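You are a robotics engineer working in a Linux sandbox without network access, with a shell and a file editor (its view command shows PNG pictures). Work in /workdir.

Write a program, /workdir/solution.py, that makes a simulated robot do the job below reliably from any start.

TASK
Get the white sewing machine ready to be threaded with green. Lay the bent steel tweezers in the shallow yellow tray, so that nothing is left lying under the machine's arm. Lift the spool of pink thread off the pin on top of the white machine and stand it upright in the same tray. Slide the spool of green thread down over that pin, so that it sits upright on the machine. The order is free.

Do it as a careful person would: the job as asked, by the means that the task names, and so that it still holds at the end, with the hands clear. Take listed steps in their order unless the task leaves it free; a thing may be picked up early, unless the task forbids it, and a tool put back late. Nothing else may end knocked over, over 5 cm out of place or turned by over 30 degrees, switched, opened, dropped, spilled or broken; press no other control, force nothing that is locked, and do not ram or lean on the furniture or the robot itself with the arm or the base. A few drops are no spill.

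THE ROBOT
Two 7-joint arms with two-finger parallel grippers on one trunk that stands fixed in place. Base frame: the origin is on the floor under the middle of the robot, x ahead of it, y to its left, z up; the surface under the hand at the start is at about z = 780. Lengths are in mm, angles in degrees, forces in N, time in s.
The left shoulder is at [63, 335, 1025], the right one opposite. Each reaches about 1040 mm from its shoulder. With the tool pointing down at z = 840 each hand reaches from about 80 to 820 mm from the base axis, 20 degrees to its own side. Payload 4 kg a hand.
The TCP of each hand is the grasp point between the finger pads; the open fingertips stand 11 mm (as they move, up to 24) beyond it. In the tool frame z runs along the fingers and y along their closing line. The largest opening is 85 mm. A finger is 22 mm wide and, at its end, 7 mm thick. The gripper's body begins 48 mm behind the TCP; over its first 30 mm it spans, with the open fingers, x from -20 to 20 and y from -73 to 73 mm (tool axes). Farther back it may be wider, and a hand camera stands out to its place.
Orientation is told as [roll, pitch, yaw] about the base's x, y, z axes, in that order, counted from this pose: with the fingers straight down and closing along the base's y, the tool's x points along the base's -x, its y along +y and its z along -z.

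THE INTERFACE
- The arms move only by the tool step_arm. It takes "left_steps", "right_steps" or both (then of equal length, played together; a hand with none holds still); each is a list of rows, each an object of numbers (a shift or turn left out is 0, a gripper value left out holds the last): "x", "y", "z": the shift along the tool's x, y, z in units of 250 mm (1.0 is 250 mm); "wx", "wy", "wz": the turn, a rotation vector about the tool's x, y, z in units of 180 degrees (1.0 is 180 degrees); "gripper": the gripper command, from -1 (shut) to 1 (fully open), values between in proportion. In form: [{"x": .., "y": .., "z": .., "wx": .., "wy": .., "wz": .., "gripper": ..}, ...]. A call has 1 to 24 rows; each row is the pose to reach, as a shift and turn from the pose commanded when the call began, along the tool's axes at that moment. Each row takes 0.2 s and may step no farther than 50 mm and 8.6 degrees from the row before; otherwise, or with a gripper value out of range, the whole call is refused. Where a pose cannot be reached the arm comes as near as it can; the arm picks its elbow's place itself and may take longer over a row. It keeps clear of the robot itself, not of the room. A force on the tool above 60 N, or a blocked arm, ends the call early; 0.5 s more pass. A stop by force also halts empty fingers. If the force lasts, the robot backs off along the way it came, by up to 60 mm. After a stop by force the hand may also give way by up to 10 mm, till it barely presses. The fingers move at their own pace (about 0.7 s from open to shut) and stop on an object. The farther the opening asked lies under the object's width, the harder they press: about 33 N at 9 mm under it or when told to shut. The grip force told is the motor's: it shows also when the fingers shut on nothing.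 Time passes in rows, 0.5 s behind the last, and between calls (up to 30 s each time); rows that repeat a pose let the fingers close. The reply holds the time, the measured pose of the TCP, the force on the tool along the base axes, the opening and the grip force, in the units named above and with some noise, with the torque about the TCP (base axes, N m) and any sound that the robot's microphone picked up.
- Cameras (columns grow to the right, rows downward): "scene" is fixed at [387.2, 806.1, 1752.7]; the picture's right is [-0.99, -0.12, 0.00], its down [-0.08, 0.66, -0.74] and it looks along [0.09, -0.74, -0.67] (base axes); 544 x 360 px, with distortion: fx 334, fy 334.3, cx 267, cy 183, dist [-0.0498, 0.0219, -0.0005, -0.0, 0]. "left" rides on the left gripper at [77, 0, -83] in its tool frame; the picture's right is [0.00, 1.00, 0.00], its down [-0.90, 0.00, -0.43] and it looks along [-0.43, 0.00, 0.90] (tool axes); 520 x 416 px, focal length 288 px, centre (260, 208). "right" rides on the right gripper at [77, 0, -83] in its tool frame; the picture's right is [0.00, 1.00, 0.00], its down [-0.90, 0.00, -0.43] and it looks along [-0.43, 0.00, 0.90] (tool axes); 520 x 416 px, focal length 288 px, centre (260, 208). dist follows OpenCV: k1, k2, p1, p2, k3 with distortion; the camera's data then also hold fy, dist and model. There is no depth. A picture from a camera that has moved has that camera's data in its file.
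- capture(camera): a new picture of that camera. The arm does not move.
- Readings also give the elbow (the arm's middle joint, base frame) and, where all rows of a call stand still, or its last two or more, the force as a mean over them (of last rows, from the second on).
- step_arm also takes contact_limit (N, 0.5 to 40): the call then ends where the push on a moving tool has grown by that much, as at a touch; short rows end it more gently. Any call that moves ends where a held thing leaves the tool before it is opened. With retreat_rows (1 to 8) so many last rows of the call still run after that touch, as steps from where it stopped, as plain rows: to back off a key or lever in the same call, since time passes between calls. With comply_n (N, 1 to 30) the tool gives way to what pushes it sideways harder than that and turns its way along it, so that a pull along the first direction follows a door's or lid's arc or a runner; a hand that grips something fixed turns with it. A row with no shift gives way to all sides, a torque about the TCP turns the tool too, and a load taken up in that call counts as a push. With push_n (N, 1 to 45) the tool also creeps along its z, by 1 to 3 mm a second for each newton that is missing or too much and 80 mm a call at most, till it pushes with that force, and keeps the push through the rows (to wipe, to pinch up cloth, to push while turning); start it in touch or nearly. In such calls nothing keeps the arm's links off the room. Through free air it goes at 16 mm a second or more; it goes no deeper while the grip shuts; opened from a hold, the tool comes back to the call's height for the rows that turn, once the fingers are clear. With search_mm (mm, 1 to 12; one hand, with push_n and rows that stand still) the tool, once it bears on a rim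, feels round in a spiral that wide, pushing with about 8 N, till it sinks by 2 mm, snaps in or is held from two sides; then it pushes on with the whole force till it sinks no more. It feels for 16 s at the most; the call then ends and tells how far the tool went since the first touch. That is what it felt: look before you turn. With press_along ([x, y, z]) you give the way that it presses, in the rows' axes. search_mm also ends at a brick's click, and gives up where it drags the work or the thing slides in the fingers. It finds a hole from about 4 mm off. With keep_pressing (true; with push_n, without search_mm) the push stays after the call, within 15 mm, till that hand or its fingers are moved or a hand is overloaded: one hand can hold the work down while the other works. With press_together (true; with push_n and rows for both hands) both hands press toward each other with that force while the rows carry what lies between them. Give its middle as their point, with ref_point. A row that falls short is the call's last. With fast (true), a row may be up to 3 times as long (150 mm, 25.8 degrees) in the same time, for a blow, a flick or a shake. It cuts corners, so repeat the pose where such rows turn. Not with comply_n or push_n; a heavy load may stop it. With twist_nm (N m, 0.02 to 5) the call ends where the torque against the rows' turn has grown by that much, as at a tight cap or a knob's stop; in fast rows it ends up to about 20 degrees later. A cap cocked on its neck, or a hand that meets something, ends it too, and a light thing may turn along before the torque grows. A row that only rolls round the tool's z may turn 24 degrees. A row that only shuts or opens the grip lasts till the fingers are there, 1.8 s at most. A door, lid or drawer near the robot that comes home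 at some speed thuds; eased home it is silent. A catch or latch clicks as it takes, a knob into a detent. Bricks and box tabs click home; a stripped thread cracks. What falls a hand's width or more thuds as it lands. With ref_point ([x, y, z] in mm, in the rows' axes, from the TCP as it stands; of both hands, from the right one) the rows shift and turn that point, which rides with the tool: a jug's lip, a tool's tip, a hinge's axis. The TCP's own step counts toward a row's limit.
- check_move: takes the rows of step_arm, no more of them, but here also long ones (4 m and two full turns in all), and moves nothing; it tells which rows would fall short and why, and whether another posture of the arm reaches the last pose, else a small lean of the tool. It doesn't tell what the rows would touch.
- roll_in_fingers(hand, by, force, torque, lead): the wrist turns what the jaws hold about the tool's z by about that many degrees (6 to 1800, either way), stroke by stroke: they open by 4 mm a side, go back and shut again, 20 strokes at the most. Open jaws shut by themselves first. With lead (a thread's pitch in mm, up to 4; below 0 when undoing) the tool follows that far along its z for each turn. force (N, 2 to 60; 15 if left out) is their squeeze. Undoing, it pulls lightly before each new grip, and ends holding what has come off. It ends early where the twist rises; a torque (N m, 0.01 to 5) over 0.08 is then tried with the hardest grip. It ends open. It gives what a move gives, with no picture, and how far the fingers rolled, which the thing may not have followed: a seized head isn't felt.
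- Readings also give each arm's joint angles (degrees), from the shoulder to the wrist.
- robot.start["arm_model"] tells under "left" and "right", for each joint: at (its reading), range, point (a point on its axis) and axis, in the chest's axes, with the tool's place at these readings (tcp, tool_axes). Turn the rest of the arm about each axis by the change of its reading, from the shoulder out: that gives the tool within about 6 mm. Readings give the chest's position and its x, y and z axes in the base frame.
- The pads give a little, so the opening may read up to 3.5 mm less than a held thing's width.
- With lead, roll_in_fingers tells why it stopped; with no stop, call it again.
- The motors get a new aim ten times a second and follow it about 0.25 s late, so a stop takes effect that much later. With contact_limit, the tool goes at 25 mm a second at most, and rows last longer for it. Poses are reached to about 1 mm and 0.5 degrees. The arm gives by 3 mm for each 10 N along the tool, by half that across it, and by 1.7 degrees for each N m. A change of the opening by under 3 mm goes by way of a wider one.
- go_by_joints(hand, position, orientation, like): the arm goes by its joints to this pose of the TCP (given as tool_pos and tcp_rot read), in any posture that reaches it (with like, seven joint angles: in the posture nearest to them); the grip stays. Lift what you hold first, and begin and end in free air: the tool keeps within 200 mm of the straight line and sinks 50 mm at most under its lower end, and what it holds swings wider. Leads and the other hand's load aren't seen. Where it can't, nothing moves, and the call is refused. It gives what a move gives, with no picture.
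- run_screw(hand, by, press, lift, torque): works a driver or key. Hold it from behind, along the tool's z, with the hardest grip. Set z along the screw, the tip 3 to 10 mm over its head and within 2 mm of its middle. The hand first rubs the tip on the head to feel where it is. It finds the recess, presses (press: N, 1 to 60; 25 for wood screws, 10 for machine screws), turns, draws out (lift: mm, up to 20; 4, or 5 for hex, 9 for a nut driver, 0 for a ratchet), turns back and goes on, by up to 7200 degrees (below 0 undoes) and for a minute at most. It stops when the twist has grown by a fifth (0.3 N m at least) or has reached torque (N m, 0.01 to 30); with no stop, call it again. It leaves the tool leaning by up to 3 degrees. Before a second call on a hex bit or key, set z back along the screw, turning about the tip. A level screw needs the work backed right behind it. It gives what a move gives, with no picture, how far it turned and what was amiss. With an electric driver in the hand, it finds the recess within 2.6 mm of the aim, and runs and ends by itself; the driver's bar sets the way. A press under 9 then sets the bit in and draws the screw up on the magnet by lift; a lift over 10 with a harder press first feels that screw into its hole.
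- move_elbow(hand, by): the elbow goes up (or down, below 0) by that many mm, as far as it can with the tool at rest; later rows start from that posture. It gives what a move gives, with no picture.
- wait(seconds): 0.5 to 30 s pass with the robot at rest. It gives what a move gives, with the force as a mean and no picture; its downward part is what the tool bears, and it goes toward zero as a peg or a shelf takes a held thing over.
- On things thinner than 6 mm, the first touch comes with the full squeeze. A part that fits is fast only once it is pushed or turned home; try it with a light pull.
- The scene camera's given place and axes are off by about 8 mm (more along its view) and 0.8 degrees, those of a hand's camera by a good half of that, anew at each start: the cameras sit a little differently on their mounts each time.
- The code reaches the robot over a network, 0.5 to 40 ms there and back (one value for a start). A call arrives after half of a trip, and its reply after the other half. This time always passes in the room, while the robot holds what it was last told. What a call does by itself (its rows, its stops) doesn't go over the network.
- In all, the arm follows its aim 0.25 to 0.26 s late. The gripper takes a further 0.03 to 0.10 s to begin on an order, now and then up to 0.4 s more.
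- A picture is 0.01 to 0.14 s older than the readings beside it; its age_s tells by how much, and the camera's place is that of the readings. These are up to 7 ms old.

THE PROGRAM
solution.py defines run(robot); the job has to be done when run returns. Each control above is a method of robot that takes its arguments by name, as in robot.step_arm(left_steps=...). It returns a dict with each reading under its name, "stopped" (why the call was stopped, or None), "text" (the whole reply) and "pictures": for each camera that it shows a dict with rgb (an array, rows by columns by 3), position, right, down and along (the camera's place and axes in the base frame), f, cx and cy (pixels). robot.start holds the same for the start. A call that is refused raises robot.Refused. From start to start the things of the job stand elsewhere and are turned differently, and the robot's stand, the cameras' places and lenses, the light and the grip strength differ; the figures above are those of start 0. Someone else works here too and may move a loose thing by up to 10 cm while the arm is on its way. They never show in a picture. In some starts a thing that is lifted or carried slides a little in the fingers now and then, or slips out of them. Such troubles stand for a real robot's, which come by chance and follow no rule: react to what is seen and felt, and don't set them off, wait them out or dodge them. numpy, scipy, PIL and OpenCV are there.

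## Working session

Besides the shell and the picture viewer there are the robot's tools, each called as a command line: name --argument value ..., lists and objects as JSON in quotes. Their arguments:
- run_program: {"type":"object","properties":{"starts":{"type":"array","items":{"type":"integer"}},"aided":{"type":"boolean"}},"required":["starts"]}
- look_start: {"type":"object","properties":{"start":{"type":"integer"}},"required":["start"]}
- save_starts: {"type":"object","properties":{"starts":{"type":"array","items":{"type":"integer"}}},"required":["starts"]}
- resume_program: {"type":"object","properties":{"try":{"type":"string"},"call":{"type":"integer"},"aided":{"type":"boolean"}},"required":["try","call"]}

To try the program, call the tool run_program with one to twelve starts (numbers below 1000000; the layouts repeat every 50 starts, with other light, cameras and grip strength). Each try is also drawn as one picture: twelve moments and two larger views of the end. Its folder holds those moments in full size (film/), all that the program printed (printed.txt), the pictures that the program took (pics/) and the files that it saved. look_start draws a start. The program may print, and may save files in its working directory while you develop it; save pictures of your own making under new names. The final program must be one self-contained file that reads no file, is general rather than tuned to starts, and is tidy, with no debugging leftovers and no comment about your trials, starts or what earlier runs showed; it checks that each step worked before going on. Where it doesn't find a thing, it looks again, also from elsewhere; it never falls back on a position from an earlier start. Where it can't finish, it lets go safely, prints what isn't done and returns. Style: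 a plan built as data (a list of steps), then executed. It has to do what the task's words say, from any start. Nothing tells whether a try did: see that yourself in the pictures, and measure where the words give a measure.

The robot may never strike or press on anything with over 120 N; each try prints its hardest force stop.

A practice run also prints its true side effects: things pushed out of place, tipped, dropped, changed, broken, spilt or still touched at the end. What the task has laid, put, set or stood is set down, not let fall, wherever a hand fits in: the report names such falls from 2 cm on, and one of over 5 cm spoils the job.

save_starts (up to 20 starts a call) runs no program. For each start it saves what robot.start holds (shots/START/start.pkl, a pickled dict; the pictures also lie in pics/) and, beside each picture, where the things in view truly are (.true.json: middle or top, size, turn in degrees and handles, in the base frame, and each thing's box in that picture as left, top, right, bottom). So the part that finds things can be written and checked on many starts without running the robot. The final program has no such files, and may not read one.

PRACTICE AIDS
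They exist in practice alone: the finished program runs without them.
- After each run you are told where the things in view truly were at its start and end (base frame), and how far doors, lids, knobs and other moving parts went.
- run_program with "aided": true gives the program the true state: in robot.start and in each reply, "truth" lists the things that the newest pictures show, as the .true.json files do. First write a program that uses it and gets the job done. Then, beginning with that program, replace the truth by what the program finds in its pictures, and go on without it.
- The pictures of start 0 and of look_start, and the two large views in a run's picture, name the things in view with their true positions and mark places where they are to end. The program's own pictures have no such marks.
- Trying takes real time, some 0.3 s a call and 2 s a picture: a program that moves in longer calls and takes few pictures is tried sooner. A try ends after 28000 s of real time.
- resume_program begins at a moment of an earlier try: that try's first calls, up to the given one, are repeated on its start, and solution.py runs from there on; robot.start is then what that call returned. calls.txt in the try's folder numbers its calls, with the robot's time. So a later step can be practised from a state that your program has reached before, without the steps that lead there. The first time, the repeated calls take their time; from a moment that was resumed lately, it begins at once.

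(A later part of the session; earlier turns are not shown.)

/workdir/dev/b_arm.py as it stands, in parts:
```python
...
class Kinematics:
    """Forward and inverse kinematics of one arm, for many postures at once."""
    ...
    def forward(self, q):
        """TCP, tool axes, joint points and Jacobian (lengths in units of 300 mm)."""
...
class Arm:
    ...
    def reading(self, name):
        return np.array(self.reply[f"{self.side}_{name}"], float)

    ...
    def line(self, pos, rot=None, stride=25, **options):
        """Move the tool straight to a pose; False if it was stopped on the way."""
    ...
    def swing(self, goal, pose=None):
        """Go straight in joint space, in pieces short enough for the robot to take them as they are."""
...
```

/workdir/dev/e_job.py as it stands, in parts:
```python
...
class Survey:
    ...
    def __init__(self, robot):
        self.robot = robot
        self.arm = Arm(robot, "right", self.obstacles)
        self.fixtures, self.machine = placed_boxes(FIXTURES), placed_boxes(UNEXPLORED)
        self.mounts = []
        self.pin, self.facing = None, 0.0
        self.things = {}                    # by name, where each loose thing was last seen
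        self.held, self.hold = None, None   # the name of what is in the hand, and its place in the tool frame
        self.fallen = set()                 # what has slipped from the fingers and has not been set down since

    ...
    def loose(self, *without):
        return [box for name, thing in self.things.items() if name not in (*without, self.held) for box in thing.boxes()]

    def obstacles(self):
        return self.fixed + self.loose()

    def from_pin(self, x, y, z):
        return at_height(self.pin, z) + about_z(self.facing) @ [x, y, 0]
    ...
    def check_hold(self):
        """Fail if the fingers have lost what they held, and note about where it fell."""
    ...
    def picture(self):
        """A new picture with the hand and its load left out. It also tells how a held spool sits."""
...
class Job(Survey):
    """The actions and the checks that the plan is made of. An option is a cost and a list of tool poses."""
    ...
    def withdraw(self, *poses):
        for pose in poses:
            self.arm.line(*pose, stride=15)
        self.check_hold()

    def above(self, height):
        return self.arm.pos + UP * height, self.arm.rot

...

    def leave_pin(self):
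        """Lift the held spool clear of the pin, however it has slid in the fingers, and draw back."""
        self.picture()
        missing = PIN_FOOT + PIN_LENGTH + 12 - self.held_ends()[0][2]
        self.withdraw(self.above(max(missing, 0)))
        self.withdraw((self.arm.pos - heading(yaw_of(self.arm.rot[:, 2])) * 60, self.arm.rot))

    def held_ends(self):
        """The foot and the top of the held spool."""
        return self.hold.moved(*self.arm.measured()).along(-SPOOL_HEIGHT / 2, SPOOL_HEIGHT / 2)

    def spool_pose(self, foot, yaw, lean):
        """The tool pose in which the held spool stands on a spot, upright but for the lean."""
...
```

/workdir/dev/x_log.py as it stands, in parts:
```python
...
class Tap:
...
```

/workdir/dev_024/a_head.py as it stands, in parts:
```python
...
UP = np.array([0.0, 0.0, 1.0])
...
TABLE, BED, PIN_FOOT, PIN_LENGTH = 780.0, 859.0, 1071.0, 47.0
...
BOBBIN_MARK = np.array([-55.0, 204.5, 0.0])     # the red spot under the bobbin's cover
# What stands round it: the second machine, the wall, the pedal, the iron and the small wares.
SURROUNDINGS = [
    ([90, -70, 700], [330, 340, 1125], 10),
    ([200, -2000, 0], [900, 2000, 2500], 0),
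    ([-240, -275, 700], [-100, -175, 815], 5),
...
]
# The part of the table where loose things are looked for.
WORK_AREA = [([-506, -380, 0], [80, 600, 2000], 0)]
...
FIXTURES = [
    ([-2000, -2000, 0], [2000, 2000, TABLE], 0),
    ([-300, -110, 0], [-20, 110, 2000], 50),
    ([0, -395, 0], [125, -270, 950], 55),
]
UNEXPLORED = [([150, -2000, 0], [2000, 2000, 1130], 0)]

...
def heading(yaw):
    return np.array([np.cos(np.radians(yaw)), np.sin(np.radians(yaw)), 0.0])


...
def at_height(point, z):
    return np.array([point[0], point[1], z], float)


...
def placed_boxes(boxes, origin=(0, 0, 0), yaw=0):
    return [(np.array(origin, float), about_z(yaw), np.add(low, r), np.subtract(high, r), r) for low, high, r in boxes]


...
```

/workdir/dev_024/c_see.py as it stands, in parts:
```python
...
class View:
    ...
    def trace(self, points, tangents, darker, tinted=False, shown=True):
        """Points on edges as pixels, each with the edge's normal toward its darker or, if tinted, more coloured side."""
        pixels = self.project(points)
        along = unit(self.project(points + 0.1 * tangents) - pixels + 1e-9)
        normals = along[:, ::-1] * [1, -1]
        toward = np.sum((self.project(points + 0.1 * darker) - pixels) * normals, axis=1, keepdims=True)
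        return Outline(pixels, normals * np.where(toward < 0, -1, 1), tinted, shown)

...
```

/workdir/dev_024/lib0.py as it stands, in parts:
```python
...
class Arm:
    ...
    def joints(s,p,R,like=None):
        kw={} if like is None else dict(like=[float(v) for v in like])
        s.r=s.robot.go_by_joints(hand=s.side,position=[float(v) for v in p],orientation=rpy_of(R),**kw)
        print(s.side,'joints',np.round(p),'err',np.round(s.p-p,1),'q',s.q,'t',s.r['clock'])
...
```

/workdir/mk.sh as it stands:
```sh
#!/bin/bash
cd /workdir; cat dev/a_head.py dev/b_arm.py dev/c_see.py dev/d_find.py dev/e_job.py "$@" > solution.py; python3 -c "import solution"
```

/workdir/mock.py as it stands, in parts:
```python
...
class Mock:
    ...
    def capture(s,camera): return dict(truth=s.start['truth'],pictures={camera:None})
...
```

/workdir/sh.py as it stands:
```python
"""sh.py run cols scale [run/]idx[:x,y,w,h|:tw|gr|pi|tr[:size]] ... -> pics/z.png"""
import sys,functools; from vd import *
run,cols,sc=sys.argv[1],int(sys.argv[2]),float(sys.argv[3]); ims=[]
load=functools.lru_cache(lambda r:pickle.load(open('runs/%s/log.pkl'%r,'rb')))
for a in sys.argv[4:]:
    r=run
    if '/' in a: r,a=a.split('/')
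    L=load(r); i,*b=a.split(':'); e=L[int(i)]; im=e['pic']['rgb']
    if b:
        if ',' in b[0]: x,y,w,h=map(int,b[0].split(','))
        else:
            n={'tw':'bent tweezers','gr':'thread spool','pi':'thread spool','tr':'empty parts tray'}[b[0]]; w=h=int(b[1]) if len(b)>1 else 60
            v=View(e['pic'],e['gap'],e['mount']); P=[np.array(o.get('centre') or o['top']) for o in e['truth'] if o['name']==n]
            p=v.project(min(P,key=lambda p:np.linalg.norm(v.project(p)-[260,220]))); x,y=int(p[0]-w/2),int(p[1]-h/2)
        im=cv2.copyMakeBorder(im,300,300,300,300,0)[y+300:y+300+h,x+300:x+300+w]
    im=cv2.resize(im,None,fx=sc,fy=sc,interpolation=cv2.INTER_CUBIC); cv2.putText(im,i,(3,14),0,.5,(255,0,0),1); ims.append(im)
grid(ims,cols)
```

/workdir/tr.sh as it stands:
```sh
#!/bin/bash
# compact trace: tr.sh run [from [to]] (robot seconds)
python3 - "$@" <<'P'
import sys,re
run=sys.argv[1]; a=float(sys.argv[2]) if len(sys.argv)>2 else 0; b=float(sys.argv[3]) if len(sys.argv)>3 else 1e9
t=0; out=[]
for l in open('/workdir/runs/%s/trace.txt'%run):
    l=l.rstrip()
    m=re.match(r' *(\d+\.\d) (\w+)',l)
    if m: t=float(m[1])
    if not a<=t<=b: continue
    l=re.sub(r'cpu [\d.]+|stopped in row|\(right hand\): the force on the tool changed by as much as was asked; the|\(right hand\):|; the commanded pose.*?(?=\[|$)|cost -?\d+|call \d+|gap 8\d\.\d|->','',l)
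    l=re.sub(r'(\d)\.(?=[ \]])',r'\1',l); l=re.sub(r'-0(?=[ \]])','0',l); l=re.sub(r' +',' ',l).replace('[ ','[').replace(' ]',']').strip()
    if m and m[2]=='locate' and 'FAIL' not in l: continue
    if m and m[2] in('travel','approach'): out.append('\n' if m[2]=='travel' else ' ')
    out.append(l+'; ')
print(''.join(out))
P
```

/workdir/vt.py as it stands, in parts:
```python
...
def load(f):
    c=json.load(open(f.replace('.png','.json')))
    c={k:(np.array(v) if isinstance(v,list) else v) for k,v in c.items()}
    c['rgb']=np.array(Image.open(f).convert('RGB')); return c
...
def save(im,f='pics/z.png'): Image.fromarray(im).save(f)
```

View /workdir/pics/z.png

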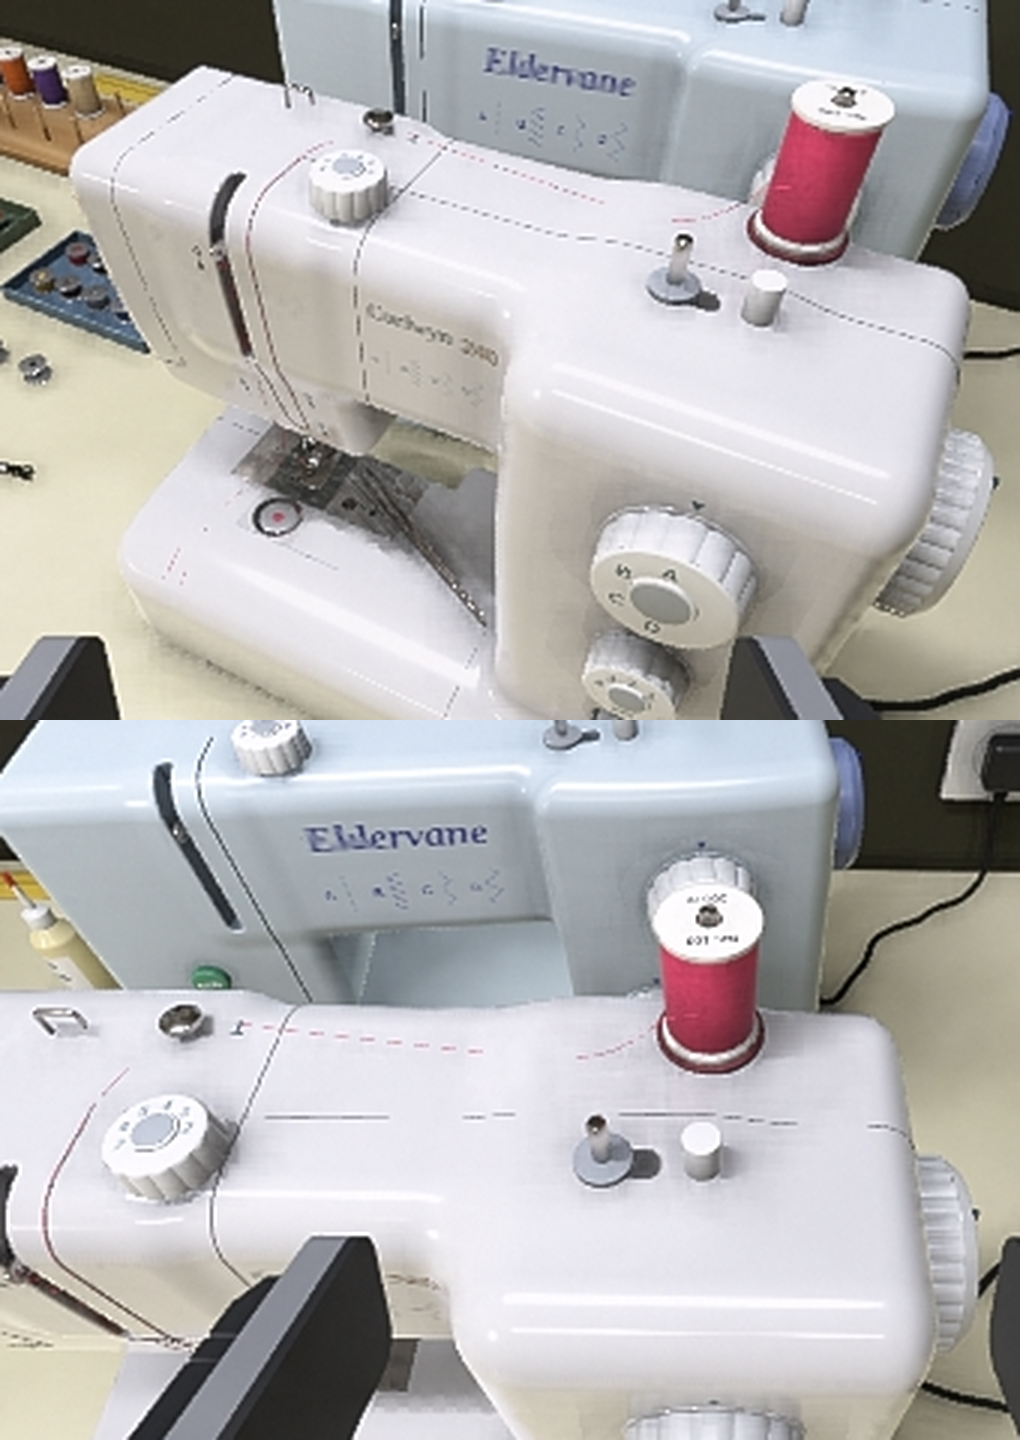

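```bash
cd /workdir && cat > t8.py <<'P'
from tm import *
import re,glob,pickle,json
for n in (10,11,12,14,15,16,17,18,19,20,21,22):
    st=pickle.load(open(f'shots/{n}/start.pkl','rb')); K=Kinematics(st,'right')
    pin=np.array([o['top'] for o in json.load(open(f'shots/{n}/pics/000_scene.true.json'))['things'] if 'pin' in o['name']][0])
    T=open(f'runs/027_start{n}/trace.txt').read().split('\n'); i=[k for k,l in enumerate(T) if 'shut pink' in l][0]
    calls=[int(m[1]) for l in T[i:] for m in [re.search(r'pic \d+ call (\d+)',l)] if m]+[999]
    J=[(int(l.split()[0]),float(l.split()[1]),np.array(re.findall(r'\[([^\]]*)\]',l)[0].split(),float)) for l in open(f'runs/027_start{n}/joints.txt')]
    print(n,' '.join('%s t%.1f'%(np.round(K.forward(q)[0][0]-pin).astype(int),t) for c,t,q in J if calls[1]<c<calls[2]))
P
python3 t8.py; ./tr.sh 027_start22 100 | cut -c1-420
```

```text
10 [-128  488   81] t173.3 [-423  443 -173] t177.3
11 [-132  211  118] t144.8 [-407  303 -166] t147.3
12 [-194  215   99] t148.1 [-409  308 -167] t149.8
14 [-154  264  180] t199.0 [-402  299 -167] t201.6
15 [-138  123   90] t210.0 [-409  306 -175] t213.3
16 [-66  36 195] t158.5 [-167  152  -29] t159.8 [-371  326 -169] t162.5
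17 [-79 134 122] t149.5 [-305  324  -82] t152.2 [-411  293 -176] t153.6
18 [-97  74 135] t150.0 [-407  302 -170] t153.1
19 [-51 150 185] t153.5 [-409  306 -165] t155.7
20 [-145  179   95] t146.9 [-422  328 -174] t151.5
21 [-116  271   96] t155.6 [-372  326 -165] t157.8
22 [-155  516  115] t171.2 [-121  565   73] t179.1 [-284  543 -155] t182.2 [-451  611 -180] t186.4 [-466  582 -135] t189.2 [-413  299 -158] t193.4

106.2 travel [426 47 911] yaw 122 dip 34; pic 7 gap 1.6 hold [-13.9 -0.1 12.4] tw err[-1 -1 4] -1; saw gr err[-2 3 0] 0/0 | tr err[1 2 0] 0;  107.2 approach tray [372 129 810] yaw 123 dip 26; stop 2 [372.7 129.2 810] [0.3 -0.3 -0.5] gap 1.6; 121.2 lower [372 129 806] 3.8; 122.5 release 18; 
130.7 travel [355 75 944] yaw 75 dip 66; pic 8; saw gr err[1 1 0] 0/0 | tr err[1 2 0] 0 | tw err[1 0 -1] 0 clarity 0.92; 
141.7 travel [581 -288 1156] yaw 15 dip 26; pic 9; saw pi err[3 1 -1] 0/0; 
147.2 travel [631 -242 1168] yaw -9 dip 29; pic 10; saw pi err[2 0 -1] 0/0;  148.2 approach pink spool [699 -254 1163] yaw -9 dip 29; shut pink spool gap 27.0 [-5.6 -0.7 9.7] [87 0 -50]; pic 11 gap 27.0 hold [-6.2 -0.1 8.8] pi err[1 0 0] 0/0; pic 12 gap 27.0 hold [-6.2 -0.1 8.6] pi err[1 0 0] 0/0; REFUSED go_by_joints [288 188 902] [82 58 -22 74 -111 -94 41] it found no way there; nothing moved; REFUSED go_by_joints 
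193.4 travel [286 49 915] yaw 29 dip 38; pic 13 gap 27.0 hold [-8.8 -0.1 10.1] pi err[2 1 -4] 8/7; saw tr err[1 0 0] 0; 
204.6 travel [289 61 931] yaw 29 dip 47; pic 14 gap 27.0 hold [-4.2 0 11.6] pi err[5 2 -3] 12/2; saw tr err[1 0 0] 0; REFUSED go_by_joints [318 55 945] [91 14 35 123 -5 17 -9] it found no way there; nothing moved; 
220.3 travel [318 55 945] yaw 45 dip 60; pic 15 gap 27.0 hold [-10.3 -0.2 9.6] pi err[-1 -1 -5] 13/11; saw gr err[1 1 0] 0/0 | tr err[1 0 0] 0; 
235.8 travel [292 61 931] yaw 29 dip 46; pic 16 gap 27.0 hold [-5.4 0 10.3] pi err[4 2 -2] 11/3; saw tr err[1 0 0] 0;  236.8 approach tray FAIL things keep moving; 
246.0 travel [302 -136 941] yaw -90 dip 58; pic 17 gap 27.0 hold [-10.4 -0.2 9.7] pi err[0 2 -5] 11/8; saw; 
251.5 travel [302 -119 929] yaw -90 dip 46; pic 18 gap 27.0 hold [-10 -0.1 9.4] pi err[1 0 -5] 0/3; saw;  252.5 approach [302 -198 815] yaw -90 dip 46; stop 15 [302.1 -197.9 811.1] [-0.7 -0.3 1.3] gap 27.0; 262.7 lower [302 -198 815] -4.1; 263.7 release 38.0; 
283.3 travel [337 -326 892] yaw 105 dip 33; pic 19; saw pi err[0 2 0] 0/0 | tr err[1 0 0] 0; 
289.3 travel [328 -266 877] yaw 110 dip 29; pic 20; saw gr err[1 1 0] 0/0 | pi err[0 1 0] 0/0 | tr err[1 0 0] 0;  290.4 approach pink spool [304 -202 872] yaw 110 dip 29; shut pink spool gap 27.4 [-6.9 0.7 9.3] [87 0 -50]; 
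310.0 travel [384 67 909] yaw 90 dip 33; pic 21 gap 27.4 hold [-7.6 0 8.6] pi err[0 1 -1] 3/4; saw gr err[0 2 0] 0/0 | tr err[1 2 0] 0;  311.0 approach tray [384 164 815] yaw 90 dip 34; stop 14 [384.2 164.4 815] [-0.3 -0.4 0] gap 27.4; 324.5 lower [384 164 815] 0.4; 325.4 release 38.0; 
329.8 travel [385 34 899] yaw 90 dip 33; pic 22; saw gr err[0 2 0] 0/0 | pi err[1 5 -3] 0/0 | tr err[1 2 0] 0; 
336.1 travel [303 23 896] yaw 120 dip 33; pic 23; saw gr err[0 2 0] 0/0 | pi err[2 5 -3] 0/0 | tr err[0 2 0] 0; 
341.8 travel [262 69 877] yaw 110 dip 29; pic 24; saw gr err[0 2 0] 0/0 | pi err[3 4 -3] 0/0 | tr err[0 1 0] 0;  342.8 approach green spool [238 133 872] yaw 110 dip 29; stop 4 [241.5 124.6 822] [-0.2 0 0.3] gap 46.6; 
354.4 travel [304 23 896] yaw 120 dip 33; pic 25; saw gr err[0 1 0] 0/0 | pi err[2 5 -3] 0/0 | tr err[0 1 0] 0; 
360.5 travel [313 24 877] yaw 110 dip 29; pic 26; saw gr err[0 2 0] 0/0 | pi err[3 6 -3] 0/0 | tr err[0 2 0] 0;  361.5 approach green spool [289 90 872] yaw 110 dip 29; shut green spool gap 27.6 [-6.5 0.4 9.8] [87 0 -50]; 
381.5 travel [652 -297 1159] yaw 40 dip 30; pic 27 gap 26.8 hold [-7.9 0.1 6.3] gr err[0 -1 0] 1/1; saw;  382.5 approach [701 -256 1102] yaw 40 dip 29; stop 5 [701.8 -256.5 1149.9] [0.5 0.1 0.2] gap 26.8; 389.9 lower [701 -256 1102] 47.4; pic 28 gap 26.8 hold [-8.1 0 7.2] gr err[0 0 -1] 1/2; 390.9 seated False; stop 2 it sank and bears again, or is held from two sides; the com [700.1 -256.1 1103.6] [-0.6 -0.7 1.1] ga
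408.0 travel [577 -289 1157] yaw 15 dip 26; pic 30; saw gr err[1 0 0] 0/0; 
417.6 travel [357 76 938] yaw 75 dip 66; pic 31; saw tr err[1 2 0] 0 | tw err[0 0 -1] 0 clarity 0.80; 
426.0 travel [387 36 896] yaw 90 dip 33; pic 32; saw pi err[1 5 -3] 0/0 | tr err[1 2 0] 0; 
434.3 travel [575 -255 1156] yaw 0 dip 26; pic 33; saw gr err[1 0 0] 0/0; 
439.5 travel [385 -150 1300] yaw 0 dip 22; 
```

```bash
cd /workdir && cat > dev/x_res.py <<'P'


def run(robot):
    j=Job(Tap(robot)); A=j.arm
    A.line(*j.above(140),stride=8); A.line(A.pos-[200,0,0],stride=15)
    j.robot.capture(camera='scene')
    hi=A.reading('joint angles'); lo=np.array([66.,39,0,120,-46,-44,17])
    for k in range(14):
        if not (A.swing(lo) and A.swing(hi)): break
    print(k,A.reply['clock'],A.gap,A.reply['stopped'])
P
./mk.sh dev/x_log.py dev/x_res.py; cat > t8.py <<'P'
from tm import *
import re,glob,pickle,json
st=pickle.load(open(f'shots/22/start.pkl','rb')); K=Kinematics(st,'right')
ok=np.array([np.array(re.findall(r'\[([^\]]*)\]',l)[0].split(),float) for f in glob.glob('runs/027*/joints.txt') for l in list(open(f))[1:]])
bad=np.array([np.array(re.findall(r'\[([^\]]*)\]',l)[1].split(),float) for f in glob.glob('runs/027*/trace.txt') for l in open(f) if 'REFUSED' in l])
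print(len(ok),len(bad))
def show(Q):
    for q in Q:
        P=K.forward(q)[2][0]; print(q.astype(int),'elbow',P[3].astype(int),'wrist',P[5].astype(int))
show(bad); print(); show(ok[np.argsort(-ok[:,0])][:14]); print(ok.min(0),ok.max(0))
P
python3 t8.py
```

```text
368 8
[  82   58  -22   74 -111  -94   41] elbow [ 115   21 1249] wrist [  27  256 1060]
[  84   57  -18   74 -113  -92   42] elbow [ 102   19 1255] wrist [  27  256 1063]
[  74   63  -39   73  -99 -104   38] elbow [ 169   26 1219] wrist [  33  259 1056]
[  87   68   -8   46   56  103 -128] elbow [  85   58 1183] wrist [  62  346 1057]
[  83   69  -19   46   65  107 -130] elbow [ 113   58 1177] wrist [  68  345 1057]
[  92   56   -1   74   57   83 -133] elbow [  53   18 1260] wrist [  32  258 1058]
[  80   63  -19   49   59  102 -129] elbow [ 130   37 1217] wrist [  97  331 1113]
[ 91  14  35 123  -5  17  -9] elbow [  64 -224 1432] wrist [ 207  -50 1212]

[ 91  20  89 108  -2  14 -21] elbow [  68 -180 1417] wrist [ 368 -196 1322]
[ 88  13  31 123  -1  17 -13] elbow [  69 -232 1433] wrist [ 206  -52 1215]
[ 85  39  32  91 -56 -40   9] elbow [  89  -64 1349] wrist [ 267  127 1175]
[ 77  21  67 105  -1   5 -21] elbow [ 104 -179 1415] wrist [ 393 -157 1294]
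[ 77  38   5 124 -51 -46  13] elbow [ 123  -78 1355] wrist [ 161   12 1057]
[ 76 -16  69 123  16   1   1] elbow [  42 -439 1430] wrist [ 313 -358 1293]
[ 73  37  15 129 -32 -42   1] elbow [ 139  -88 1359] wrist [ 214  -37 1058]
[ 73  53   3  55  30  62 -95] elbow [ 163  -10 1277] wrist [ 257  273 1180]
[  72   56  -30   86 -104  -94   35] elbow [ 173   -1 1262] wrist [  70  208 1052]
[ 72  41  -2 116 -73 -51  26] elbow [ 150  -69 1342] wrist [ 172   52 1053]
[  69   52  -29   86 -108  -89   40] elbow [ 183  -24 1286] wrist [ 102  204 1086]
[ 68  44  -7  80  -2  25 -57] elbow [ 174  -61 1327] wrist [ 230  194 1154]
[ 68  32  63  85  -1  24 -32] elbow [ 153 -122 1378] wrist [ 461  -95 1323]
[ 67  40  29  88  -5  30 -29] elbow [ 172  -81 1345] wrist [ 393   63 1174]
[-103.  -31. -108.   55. -148.  -96.  -95.] [ 91.  75.  89. 139. 145.  89. 147.]
```

resume_program --try "027_start12" --call 58

```text
start 12: the program ran to its end; ended at 165 s after 8 calls; force stops 0; side effects: spool pink tipped; picture: runs/028_start12/film.png
truly, at the start (base frame, mm): bent tweezers middle [818.0, -26.0, 865.0], turned 62.0 degrees; empty parts tray top [520.0, 230.0, 782.0], turned -90.0 degrees; thread spool middle [852.0, -155.0, 1093.0], turned 96.0 degrees; thread spool middle [520.0, -137.0, 801.0], turned 127.0 degrees; front machine spool pin top [852.0, -155.0, 1071.0], turned -90.0 degrees
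truly, at the end (base frame, mm): bent tweezers middle [524.0, 232.0, 787.0], turned 57.0 degrees; empty parts tray top [520.0, 230.0, 782.0], turned -90.0 degrees; thread spool middle [421.0, 222.0, 794.0], turned 61.0 degrees; thread spool middle [520.0, -137.0, 801.0], turned 127.0 degrees; front machine spool pin top [852.0, -155.0, 1071.0], turned -90.0 degrees; front machine tension dial middle [808.0, -12.0, 1073.0], turned to 80.0 degrees (shut 0.0, open 200.0); tweezers leg middle [514.0, 223.0, 787.0], turned to -0.0 degrees (shut 0.0, open 3.0); empty parts tray middle [520.0, 230.0, 789.0], turned -90.0 degrees; front machine threader grip middle [826.0, 72.0, 917.0], turned to -0.0 degrees (shut 0.0, open 10.0); front machine needle bar middle [830.0, 50.0, 930.0], slid to 0.0 (shut 0.0, open 32.0); needle thread middle [793.0, 73.0, 867.0]; front machine bobbin cover middle [796.0, 48.0, 861.0], slid to 0.0 (shut 0.0, open 32.0); front machine stitch dial middle [746.0, -158.0, 1010.0], turned to 0.0 degrees (shut 0.0, open 180.0); bobbin middle [797.0, 50.0, 853.0], turned -90.0 degrees; front machine bobbin winder middle [806.0, -128.0, 1076.0], slid to 0.0 (shut 0.0, open 10.0); front machine presser foot middle [843.0, 49.0, 895.0], slid to -0.0 (shut 0.0, open 9.0)
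truly, parts that move: front machine stitch dial turns from 0 (shut) to 180 (open) degrees: 0 at the start, 0 to 0 on the way, 0 at the end; front machine bobbin winder slides from 0 (shut) to 10 (open) mm: 0 at the start, 0 to 0 on the way, 0 at the end; front machine stitch length dial turns from 0 (shut) to 120 (open) degrees: 40 at the start, 40 to 40 on the way, 40 at the end; front machine tension dial turns from 0 (shut) to 200 (open) degrees: 80 at the start, 80 to 80 on the way, 80 at the end; front machine handwheel turns from 0 (shut) to 360 (open) degrees: -0 at the start, -0 to -0 on the way, -0 at the end; front machine reverse lever slides from 0 (shut) to 13 (open) mm: -0 at the start, -0 to -0 on the way, -0 at the end; tweezers leg turns from 0 (shut) to 3 (open) degrees: -0 at the start, -0 to 3.1 on the way, -0 at the end; rear machine stitch dial turns from 0 (shut) to 180 (open) degrees: 0 at the start, 0 to 0 on the way, 0 at the end
1 165.3 0.0 stopped (right hand): the held thing left the tool; the commanded pose is now the measured one
```

```bash
cd /workdir && grep -A3 "shut pink" runs/027_start18/trace.txt | cut -c1-60; sed -n 52,60p runs/027_start18/calls.txt; tail -22 runs/027_start18/joints.txt | head -14; sed -i 's/lo=np.array(\[66.,39,0,120,-46,-44,17\])/lo=np.array([60.,38,0,123,-46,-44,17])/; s/range(14)/range(20)/' dev/x_res.py; ./mk.sh dev/x_log.py dev/x_res.py
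```

```text
   shut pink spool gap 27.5 [-6.6  0.2 10.9] [ 87.  -0. -50.
   pic 10 call 53 gap 27.5 hold [-6.6 -0.1  9.9] pi err[ 0. 
   pic 11 call 56 gap 27.1 hold [-6.9 -0.1  9.3] pi err[ 0. 
 153.1 travel -> cost -23 [447.  97. 903.] yaw 29 dip 30 cpu
52 134.5 s wait
53 134.5 s capture
54 138.5 s step_arm
55 139.5 s wait
56 139.5 s capture
57 142.5 s step_arm
58 143.8 s step_arm
59 150.0 s go_by_joints
60 153.1 s go_by_joints
15 48.1 [ 29.  40.   6. 117. -10. -40.   0.] [ 30.  40.   7. 117. -10. -40.  -0.]
18 64.6 [ 55.  47.  32. 107. -37. -27.  -1.] [ 54.  46.  31. 107. -38. -28.  -0.]
28 84.1 [ 37.  35.   8. 114. -14. -35.   0.] [ 37.  35.   8. 114. -15. -35.   1.]
29 86.3 [ 24.  34. -19. 125.  15. -30.   5.] [ 24.  34. -19. 125.  15. -31.   6.]
39 107.4 [ 26.  39. -23.  79.   2.  44.  32.] [ 26.  39. -24.  79.   3.  44.  32.]
43 119.6 [ 51.  20.  46. 100.  -5.   4. -11.] [ 52.  20.  46.  99.  -5.   4. -11.]
46 124.9 [ 35.  24.  30.  84.   0.  15. -14.] [ 35.  24.  30.  84.  -1.  15. -13.]
59 150.0 [ 43.  21.  32.  89.  -5.   6. -14.] [ 42.  21.  31.  89.  -1.   6. -18.]
60 153.1 [ 73.  37.  15. 129. -32. -42.   1.] [ 73.  37.  15. 129. -32. -41.   0.]
67 176.2 [ 13.  38.  -2. 118.  79. -47. -29.] [ 13.  38.  -3. 118.  78. -46. -28.]
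71 181.9 [ 12.  37.  -4. 123.  90. -52. -24.] [ 13.  37.  -2. 124.  90. -52. -24.]
74 188.0 [ 15.  42. -15. 130.  55. -47.  -1.] [ 14.  43. -17. 130.  54. -46.   0.]
81 206.0 [ 19.  20.  -2. 108.  25. -21.   4.] [ 18.  20.  -3. 108.  25. -20.   5.]
82 208.0 [  4.  25. -13.  83.   1.   6.   3.] [  4.  25. -13.  83.  -3.   6.   7.]
```

```bash
cd /workdir && sed -i 's/lo=np.array(\[60.,38,0,123,-46,-44,17\])/lo=np.array([73.,37,15,129,-32,-42,1])/' dev/x_res.py; ./mk.sh dev/x_log.py dev/x_res.py
```

```text
(no output)
```

resume_program --try "027_start18" --call 58

```text
start 18: the program ran to its end; ended at 176 s after 11 calls; force stops 0; side effects: spool pink tipped; picture: runs/029_start18/film.png
truly, at the start (base frame, mm): bent tweezers middle [818.0, -76.0, 865.0], turned 62.0 degrees; empty parts tray top [520.0, 180.0, 782.0], turned -90.0 degrees; thread spool middle [852.0, -205.0, 1093.0], turned 96.0 degrees; thread spool middle [404.0, 151.0, 801.0], turned -164.0 degrees; front machine spool pin top [852.0, -205.0, 1071.0], turned -90.0 degrees
truly, at the end (base frame, mm): bent tweezers middle [523.0, 181.0, 787.0], turned 57.0 degrees; empty parts tray top [520.0, 181.0, 782.0], turned -90.0 degrees; thread spool middle [469.0, 90.0, 794.0], turned -13.0 degrees; thread spool middle [404.0, 151.0, 801.0], turned -164.0 degrees; front machine spool pin top [852.0, -205.0, 1071.0], turned -90.0 degrees; front machine tension dial middle [808.0, -62.0, 1073.0], turned to 80.0 degrees (shut 0.0, open 200.0); front machine bobbin winder middle [806.0, -178.0, 1076.0], slid to 0.0 (shut 0.0, open 10.0); front machine stitch dial middle [746.0, -208.0, 1010.0], turned to 0.0 degrees (shut 0.0, open 180.0); front machine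 stitch length dial middle [746.0, -208.0, 944.0], turned to 40.0 degrees (shut 0.0, open 120.0); front machine handwheel middle [816.0, -278.0, 1000.0], turned to 0.0 degrees (shut 0.0, open 360.0); sewing machine middle [807.0, -102.0, 949.0], turned -90.0 degrees; front machine reverse lever middle [745.0, -208.0, 890.0], slid to -0.0 (shut 0.0, open 13.0); front machine presser foot middle [843.0, -1.0, 895.0], slid to -0.0 (shut 0.0, open 9.0); front machine bobbin cover middle [796.0, -2.0, 861.0], slid to 0.0 (shut 0.0, open 32.0)
truly, parts that move: front machine stitch dial turns from 0 (shut) to 180 (open) degrees: 0 at the start, 0 to 0 on the way, 0 at the end; front machine stitch length dial turns from 0 (shut) to 120 (open) degrees: 40 at the start, 40 to 40 on the way, 40 at the end; front machine tension dial turns from 0 (shut) to 200 (open) degrees: 80 at the start, 80 to 80 on the way, 80 at the end; front machine handwheel turns from 0 (shut) to 360 (open) degrees: -0 at the start, -0 to -0 on the way, 0 at the end; front machine reverse lever slides from 0 (shut) to 13 (open) mm: -0 at the start, -0 to -0 on the way, -0 at the end; tweezers leg turns from 0 (shut) to 3 (open) degrees: -0 at the start, -0 to 3.1 on the way, -0 at the end; rear machine stitch dial turns from 0 (shut) to 180 (open) degrees: 0 at the start, 0 to 0 on the way, 0 at the end; front machine presser foot slides from 0 (shut) to 9 (open) mm: -0 at the start, -0 to -0 on the way, -0 at the end
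1 175.5 0.0 stopped (right hand): the held thing left the tool; the commanded pose is now the measured one
```

```bash
cd /workdir && python3 sh.py 027_start12 2 1.3 0 8 2>/dev/null || python3 - <<'P'
from PIL import Image
a=Image.open('runs/027_start18/pics/005_right.png').resize((780,624)); b=Image.open('shots/18/pics/000_scene.png').resize((816,540)); c=Image.open('runs/029_start18/film/'+sorted(__import__('os').listdir('runs/029_start18/film'))[-2])
m=Image.new('RGB',(1600,1030)); m.paste(a,(0,0)); m.paste(b,(780,0)); m.paste(c,(0,624)); m.save('pics/z.png')
P
```

```text
(no output)
```

View /workdir/pics/z.png

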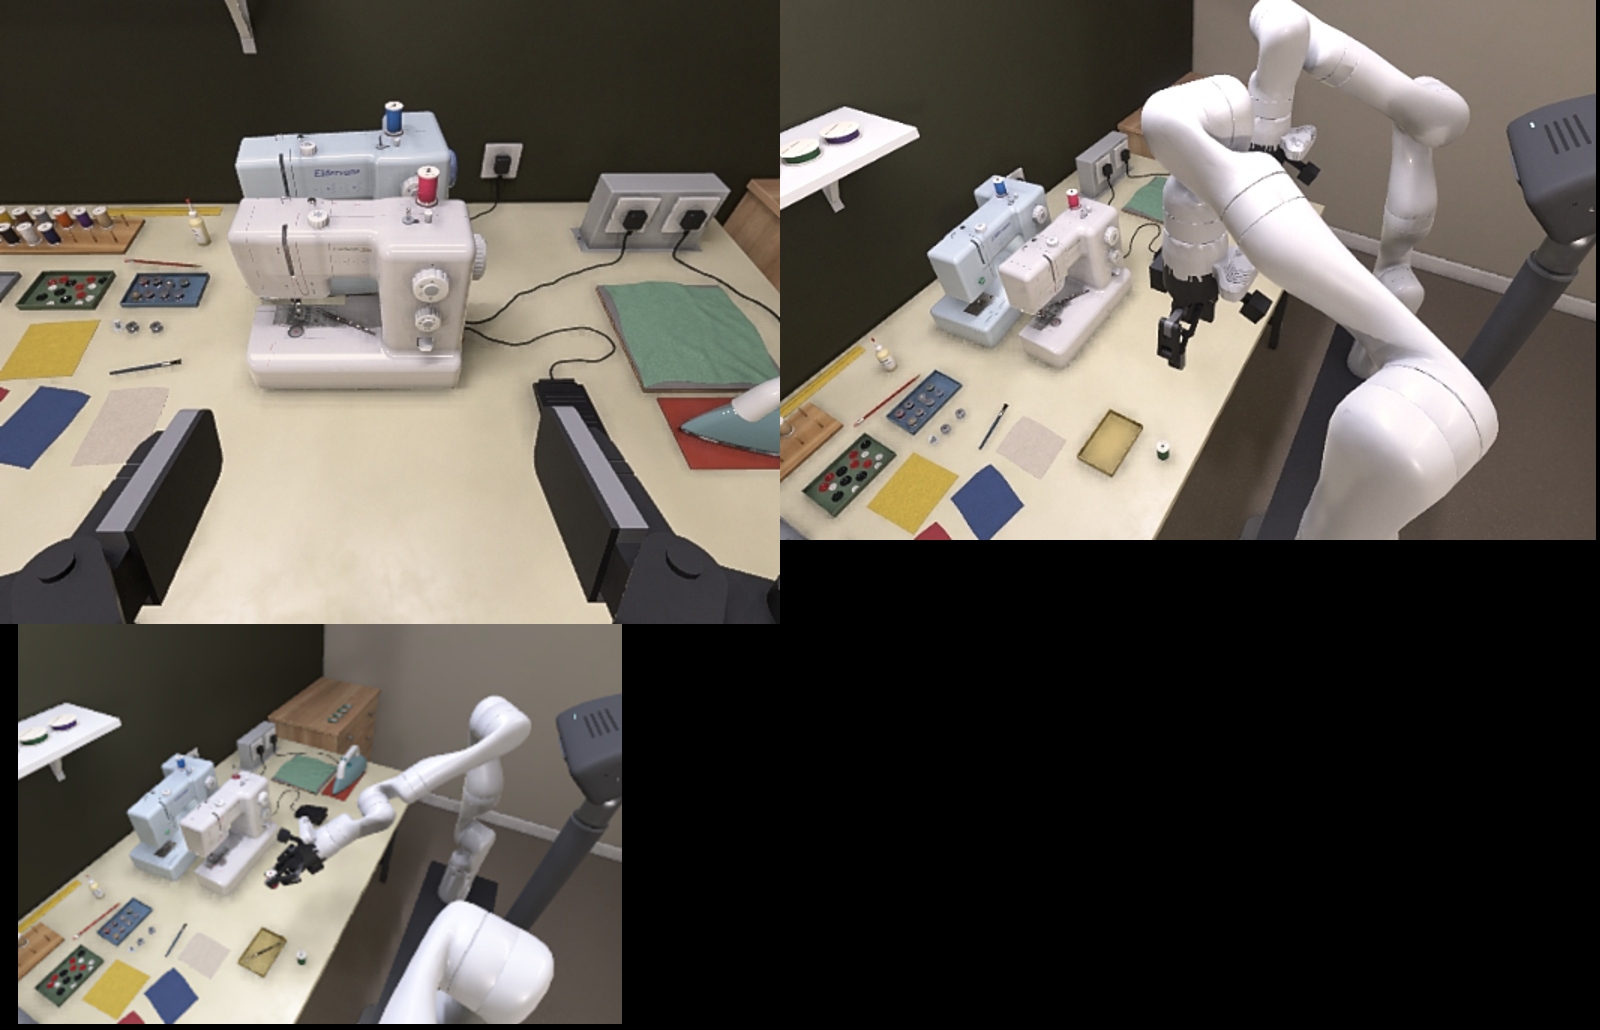

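```bash
cd /workdir && cat > dev/x_res.py <<'P'


def run(robot):
    j=Job(Tap(robot)); A=j.arm
    j.robot.capture(camera='right'); print(A.pos,A.gap)
    print(A.swing(np.array([77.,38,5,124,-51,-46,13])),A.reply['stopped'],A.reading('ft_force'))
P
./mk.sh dev/x_log.py dev/x_res.py
```

```text
(no output)
```

resume_program --try "027_start19" --call 59

```text
start 19: the program ran to its end; ended at 157 s after 2 calls; force stops 0; side effects: spool pink is still touched; picture: runs/030_start19/film.png
truly, at the start (base frame, mm): bent tweezers middle [768.0, -26.0, 865.0], turned 62.0 degrees; empty parts tray top [470.0, 230.0, 782.0], turned -90.0 degrees; thread spool middle [802.0, -155.0, 1093.0], turned 96.0 degrees; thread spool middle [397.0, -105.0, 801.0], turned -46.0 degrees; front machine spool pin top [802.0, -155.0, 1071.0], turned -90.0 degrees; front machine stitch dial middle [696.0, -158.0, 1010.0], turned to 0.0 degrees (shut 0.0, open 180.0)
truly, at the end (base frame, mm): bent tweezers middle [474.0, 232.0, 787.0], turned 57.0 degrees; empty parts tray top [470.0, 230.0, 782.0], turned -90.0 degrees; thread spool middle [398.0, 153.0, 897.0], turned 135.0 degrees; thread spool middle [397.0, -105.0, 801.0], turned -46.0 degrees; front machine spool pin top [802.0, -155.0, 1071.0], turned -90.0 degrees; tweezers leg middle [463.0, 222.0, 787.0], turned to -0.0 degrees (shut 0.0, open 3.0); empty parts tray middle [470.0, 230.0, 789.0], turned -90.0 degrees; calico swatch middle [624.0, 317.0, 780.0]; needle thread middle [743.0, 73.0, 867.0]; front machine bobbin cover middle [746.0, 48.0, 861.0], slid to 0.0 (shut 0.0, open 32.0); bobbin middle [747.0, 50.0, 853.0], turned -90.0 degrees; lint brush middle [730.0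, 321.0, 784.0], turned -78.0 degrees; denim swatch middle [623.0, 456.0, 781.0]; front machine presser foot middle [793.0, 49.0, 895.0], slid to -0.0 (shut 0.0, open 9.0); front machine reverse lever middle [695.0, -158.0, 890.0], slid to -0.0 (shut 0.0, open 13.0); front machine tension dial middle [758.0, -12.0, 1073.0], turned to 79.9 degrees (shut 0.0, open 200.0)
truly, parts that move: front machine stitch dial turns from 0 (shut) to 180 (open) degrees: 0 at the start, 0 to 0 on the way, 0 at the end; front machine bobbin winder slides from 0 (shut) to 10 (open) mm: 0 at the start, 0 to 0 on the way, 0 at the end; front machine stitch length dial turns from 0 (shut) to 120 (open) degrees: 40 at the start, 40 to 40 on the way, 40 at the end; front machine tension dial turns from 0 (shut) to 200 (open) degrees: 80 at the start, 79.9 to 80 on the way, 79.9 at the end; front machine handwheel turns from 0 (shut) to 360 (open) degrees: -0 at the start, -0 to -0 on the way, -0 at the end; front machine reverse lever slides from 0 (shut) to 13 (open) mm: -0 at the start, -0 to -0 on the way, -0 at the end; tweezers leg turns from 0 (shut) to 3 (open) degrees: -0 at the start, -0 to 3.1 on the way, -0 at the end; rear machine stitch dial turns from 0 (shut) to 180 (open) degrees: 0 at the start, 0 to 0 on the way, 0 at the end
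[ 751.9   -7.2 1265.1] 26.9
True None [-0.4  0.1 -0.3]
```

```bash
cd /workdir && python3 - <<'P'
p='dev/a_head.py'; s=open(p).read()
s=s.replace("""    ([200, -2000, 0], [900, 2000, 2500], 0),""","""    ([130, -2000, 0], [900, 2000, 2500], 0),""")
s=s.replace("the second machine, the wall, the pedal","the second machine, the wall with its shelf, the pedal")
s=s.replace("""    ([0, -395, 0], [125, -270, 950], 55),
]""","""    ([0, -395, 0], [125, -270, 950], 55),
]
LEFT_SHOULDER = [([0, 270, 0], [125, 395, 1120], 55)]""")
s=s.replace("""# The part of the table where""","""# Where the loose end of the pink thread, hanging from its spool, could catch on the machine.
THREAD_END = 170.0
SNAG_ZONE = [([-120, -85, 700], [30, 272, PIN_FOOT + THREAD_END], 10)]
# The part of the table where""")
open(p,'w').write(s)
p='dev/e_job.py'; s=open(p).read()
s=s.replace("""        return self.fixed + self.loose()

""","""        snags = placed_boxes(SNAG_ZONE, at_height(self.pin, 0), self.facing) if self.held == "pink spool" else []
        return self.fixed + self.loose() + snags

""",1)
s=s.replace("placed_boxes(FIXTURES), placed_boxes(UNEXPLORED)","placed_boxes(FIXTURES + LEFT_SHOULDER), placed_boxes(UNEXPLORED)")
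a=s.index('    def leave_pin'); b=s.index('    def held_ends')
s=s[:a]+'''    def leave_pin(self):
        """Lift the held spool clear of the pin, however it has slid in the fingers, and draw back."""
        self.picture()
        missing = PIN_FOOT + PIN_LENGTH + 12 - self.held_ends()[0][2]
        self.withdraw(self.above(max(missing, 0)))
        back, rise = -heading(self.facing), UP * (THREAD_END - PIN_LENGTH)
        # The thread's loose end lies on the machine. It is drawn off slowly and upward, so that it catches on nothing.
        for shift in (rise + 40 * back, 190 * back) if self.held == "pink spool" else (60 * back,):
            self.arm.line(self.arm.pos + shift, stride=8)
        self.check_hold()

'''+s[b:]
open(p,'w').write(s)
P
./mk.sh dev/x_log.py; V=1 python3 tm.py 13 22 26 10 11 | cut -c1-300; python3 tv9.py '027_*' | tail -n +4 | cut -c1-150; python3 sh.py 027_start22 3 2 12:160,170,200,200 13:160,170,200,200 14:160,170,200,200 15:160,170,200,200 16:160,170,200,200 18:160,170,200,200
```

```text
13 twee y0 d25 c24 2s; tray y57 d26 c4 2s; pink y10 d23 c16 2s; tray y29 d26 c-18 7s; gree y59 d23 c-30 2s; - y10 d23 c-4 3s;The job is done.
   sim 134 cpu 36.3 [array([ 957., -156., 1285.])]
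22 twee y0 d25 c46 2s; tray y123 d40 c55 5s; pink y-10 d29 c-11 2s; tray y105 d34 c-19 12s; gree y110 d29 c-28 2s; - y20 d29 c-8 4s;The job is done.
   sim 144 cpu 46.2 []
26 twee y0 d25 c70 2s; tray y123 d39 c55 2s; pink y20 d29 c-8 2s; tray y105 d34 c-19 8s; gree y130 d29 c-30 2s; - y40 d29 c-8 7s;The job is done.
   sim 154 cpu 47.0 []
10 twee y0 d25 c46 2s; tray y123 d39 c55 3s; pink y-10 d29 c-11 3s; tray y105 d34 c-19 9s; gree y110 d29 c-30 1s; - y20 d30 c-8 12s;The job is done.
   sim 152 cpu 51.9 []
11 twee y0 d25 c24 2s; tray y57 d26 c4 1s; pink y0 d29 c-10 2s; tray y29 d29 c-26 6s; gree y59 d29 c-30 2s; - y10 d29 c-8 3s;The job is done.
   sim 135 cpu 33.7 []
27_start16 12 p [10.6 -5.9] 0.84 0.54 ts 0.00 foot 1.6 sides 0.0 sl 35.1( 1.6) d2.9 cam 49.0(15.5) d2.5 true 4
27_start16 18 g [14. -3.] 0.66 0.71 ts 0.32 foot 9.3 sides 1.9 sl 27.0( 2.8) d3.2 cam 51.2(21.4) d6.3 true 0
27_start16 19 g [13.9 -2.9] 0.66 0.77 ts 0.00 foot 11.9 sides 4.2 sl 28.2( 1.4) d2.6 cam 51.3(24.5) d6.5 true 3
27_start16 20 g [13.8 -2.8] 0.63 0.86 ts 0.00 foot 13.6 sides 9.1 sl 28.1( 0.7) d3.0 cam 51.2(23.7) d6.4 true 2
27_start17 16 g [-11.    5.8] 0.72 0.56 ts 0.00 foot 10.4 sides 0.0 sl 32.2( 2.3) d4.8 cam 45.3(15.3) d10.5 true 2
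27_start17 17 g [-9.6  4.6] 0.77 0.49 ts 0.03 foot 10.5 sides 0.0 sl 32.2( 0.4) d3.1 cam 45.4(13.4) d11.1 true 0
27_start17 18 g [-7.6  2.7] 0.66 0.57 ts 0.00 foot 9.8 sides 0.0 sl 33.0( 0.9) d0.7 cam 45.3(13.1) d8.5 true 1
27_start22 13 p [ 8.  -9.2] 0.78 0.46 ts 0.00 foot 0.0 sides 1.0 sl 67.7(28.9) d8.7 cam 47.3( 8.5) d4.6 true 7
27_start22 14 p [ 6.5 -7.1] 0.77 0.47 ts 0.00 foot 3.8 sides 0.0 sl 60.3(12.9) d6.7 cam 47.3( 0.4) d5.3 true 2
27_start22 15 p [  7.6 -10.7] 0.75 0.43 ts 0.00 foot 0.0 sides 0.0 sl 69.2( 8.8) d7.8 cam 46.7(13.7) d4.9 true 11
27_start22 16 p [ 6. -8.] 0.75 0.45 ts 0.00 foot 2.3 sides 0.0 sl 58.0(11.4) d5.0 cam 46.7( 0.3) d4.2 true 3
27_start22 17 p [ 4.5 -6.3] 0.72 0.41 ts 0.00 foot 0.0 sides 0.0 sl 47.0(10.8) d5.0 cam 46.7(11.2) d5.3 true 8
27_start22 18 p [ 6.8 -9.4] 0.75 0.40 ts 0.00 foot 0.0 sides 0.0 sl 65.5(18.7) d5.5 cam 46.7( 0.2) d5.1 true 3
```

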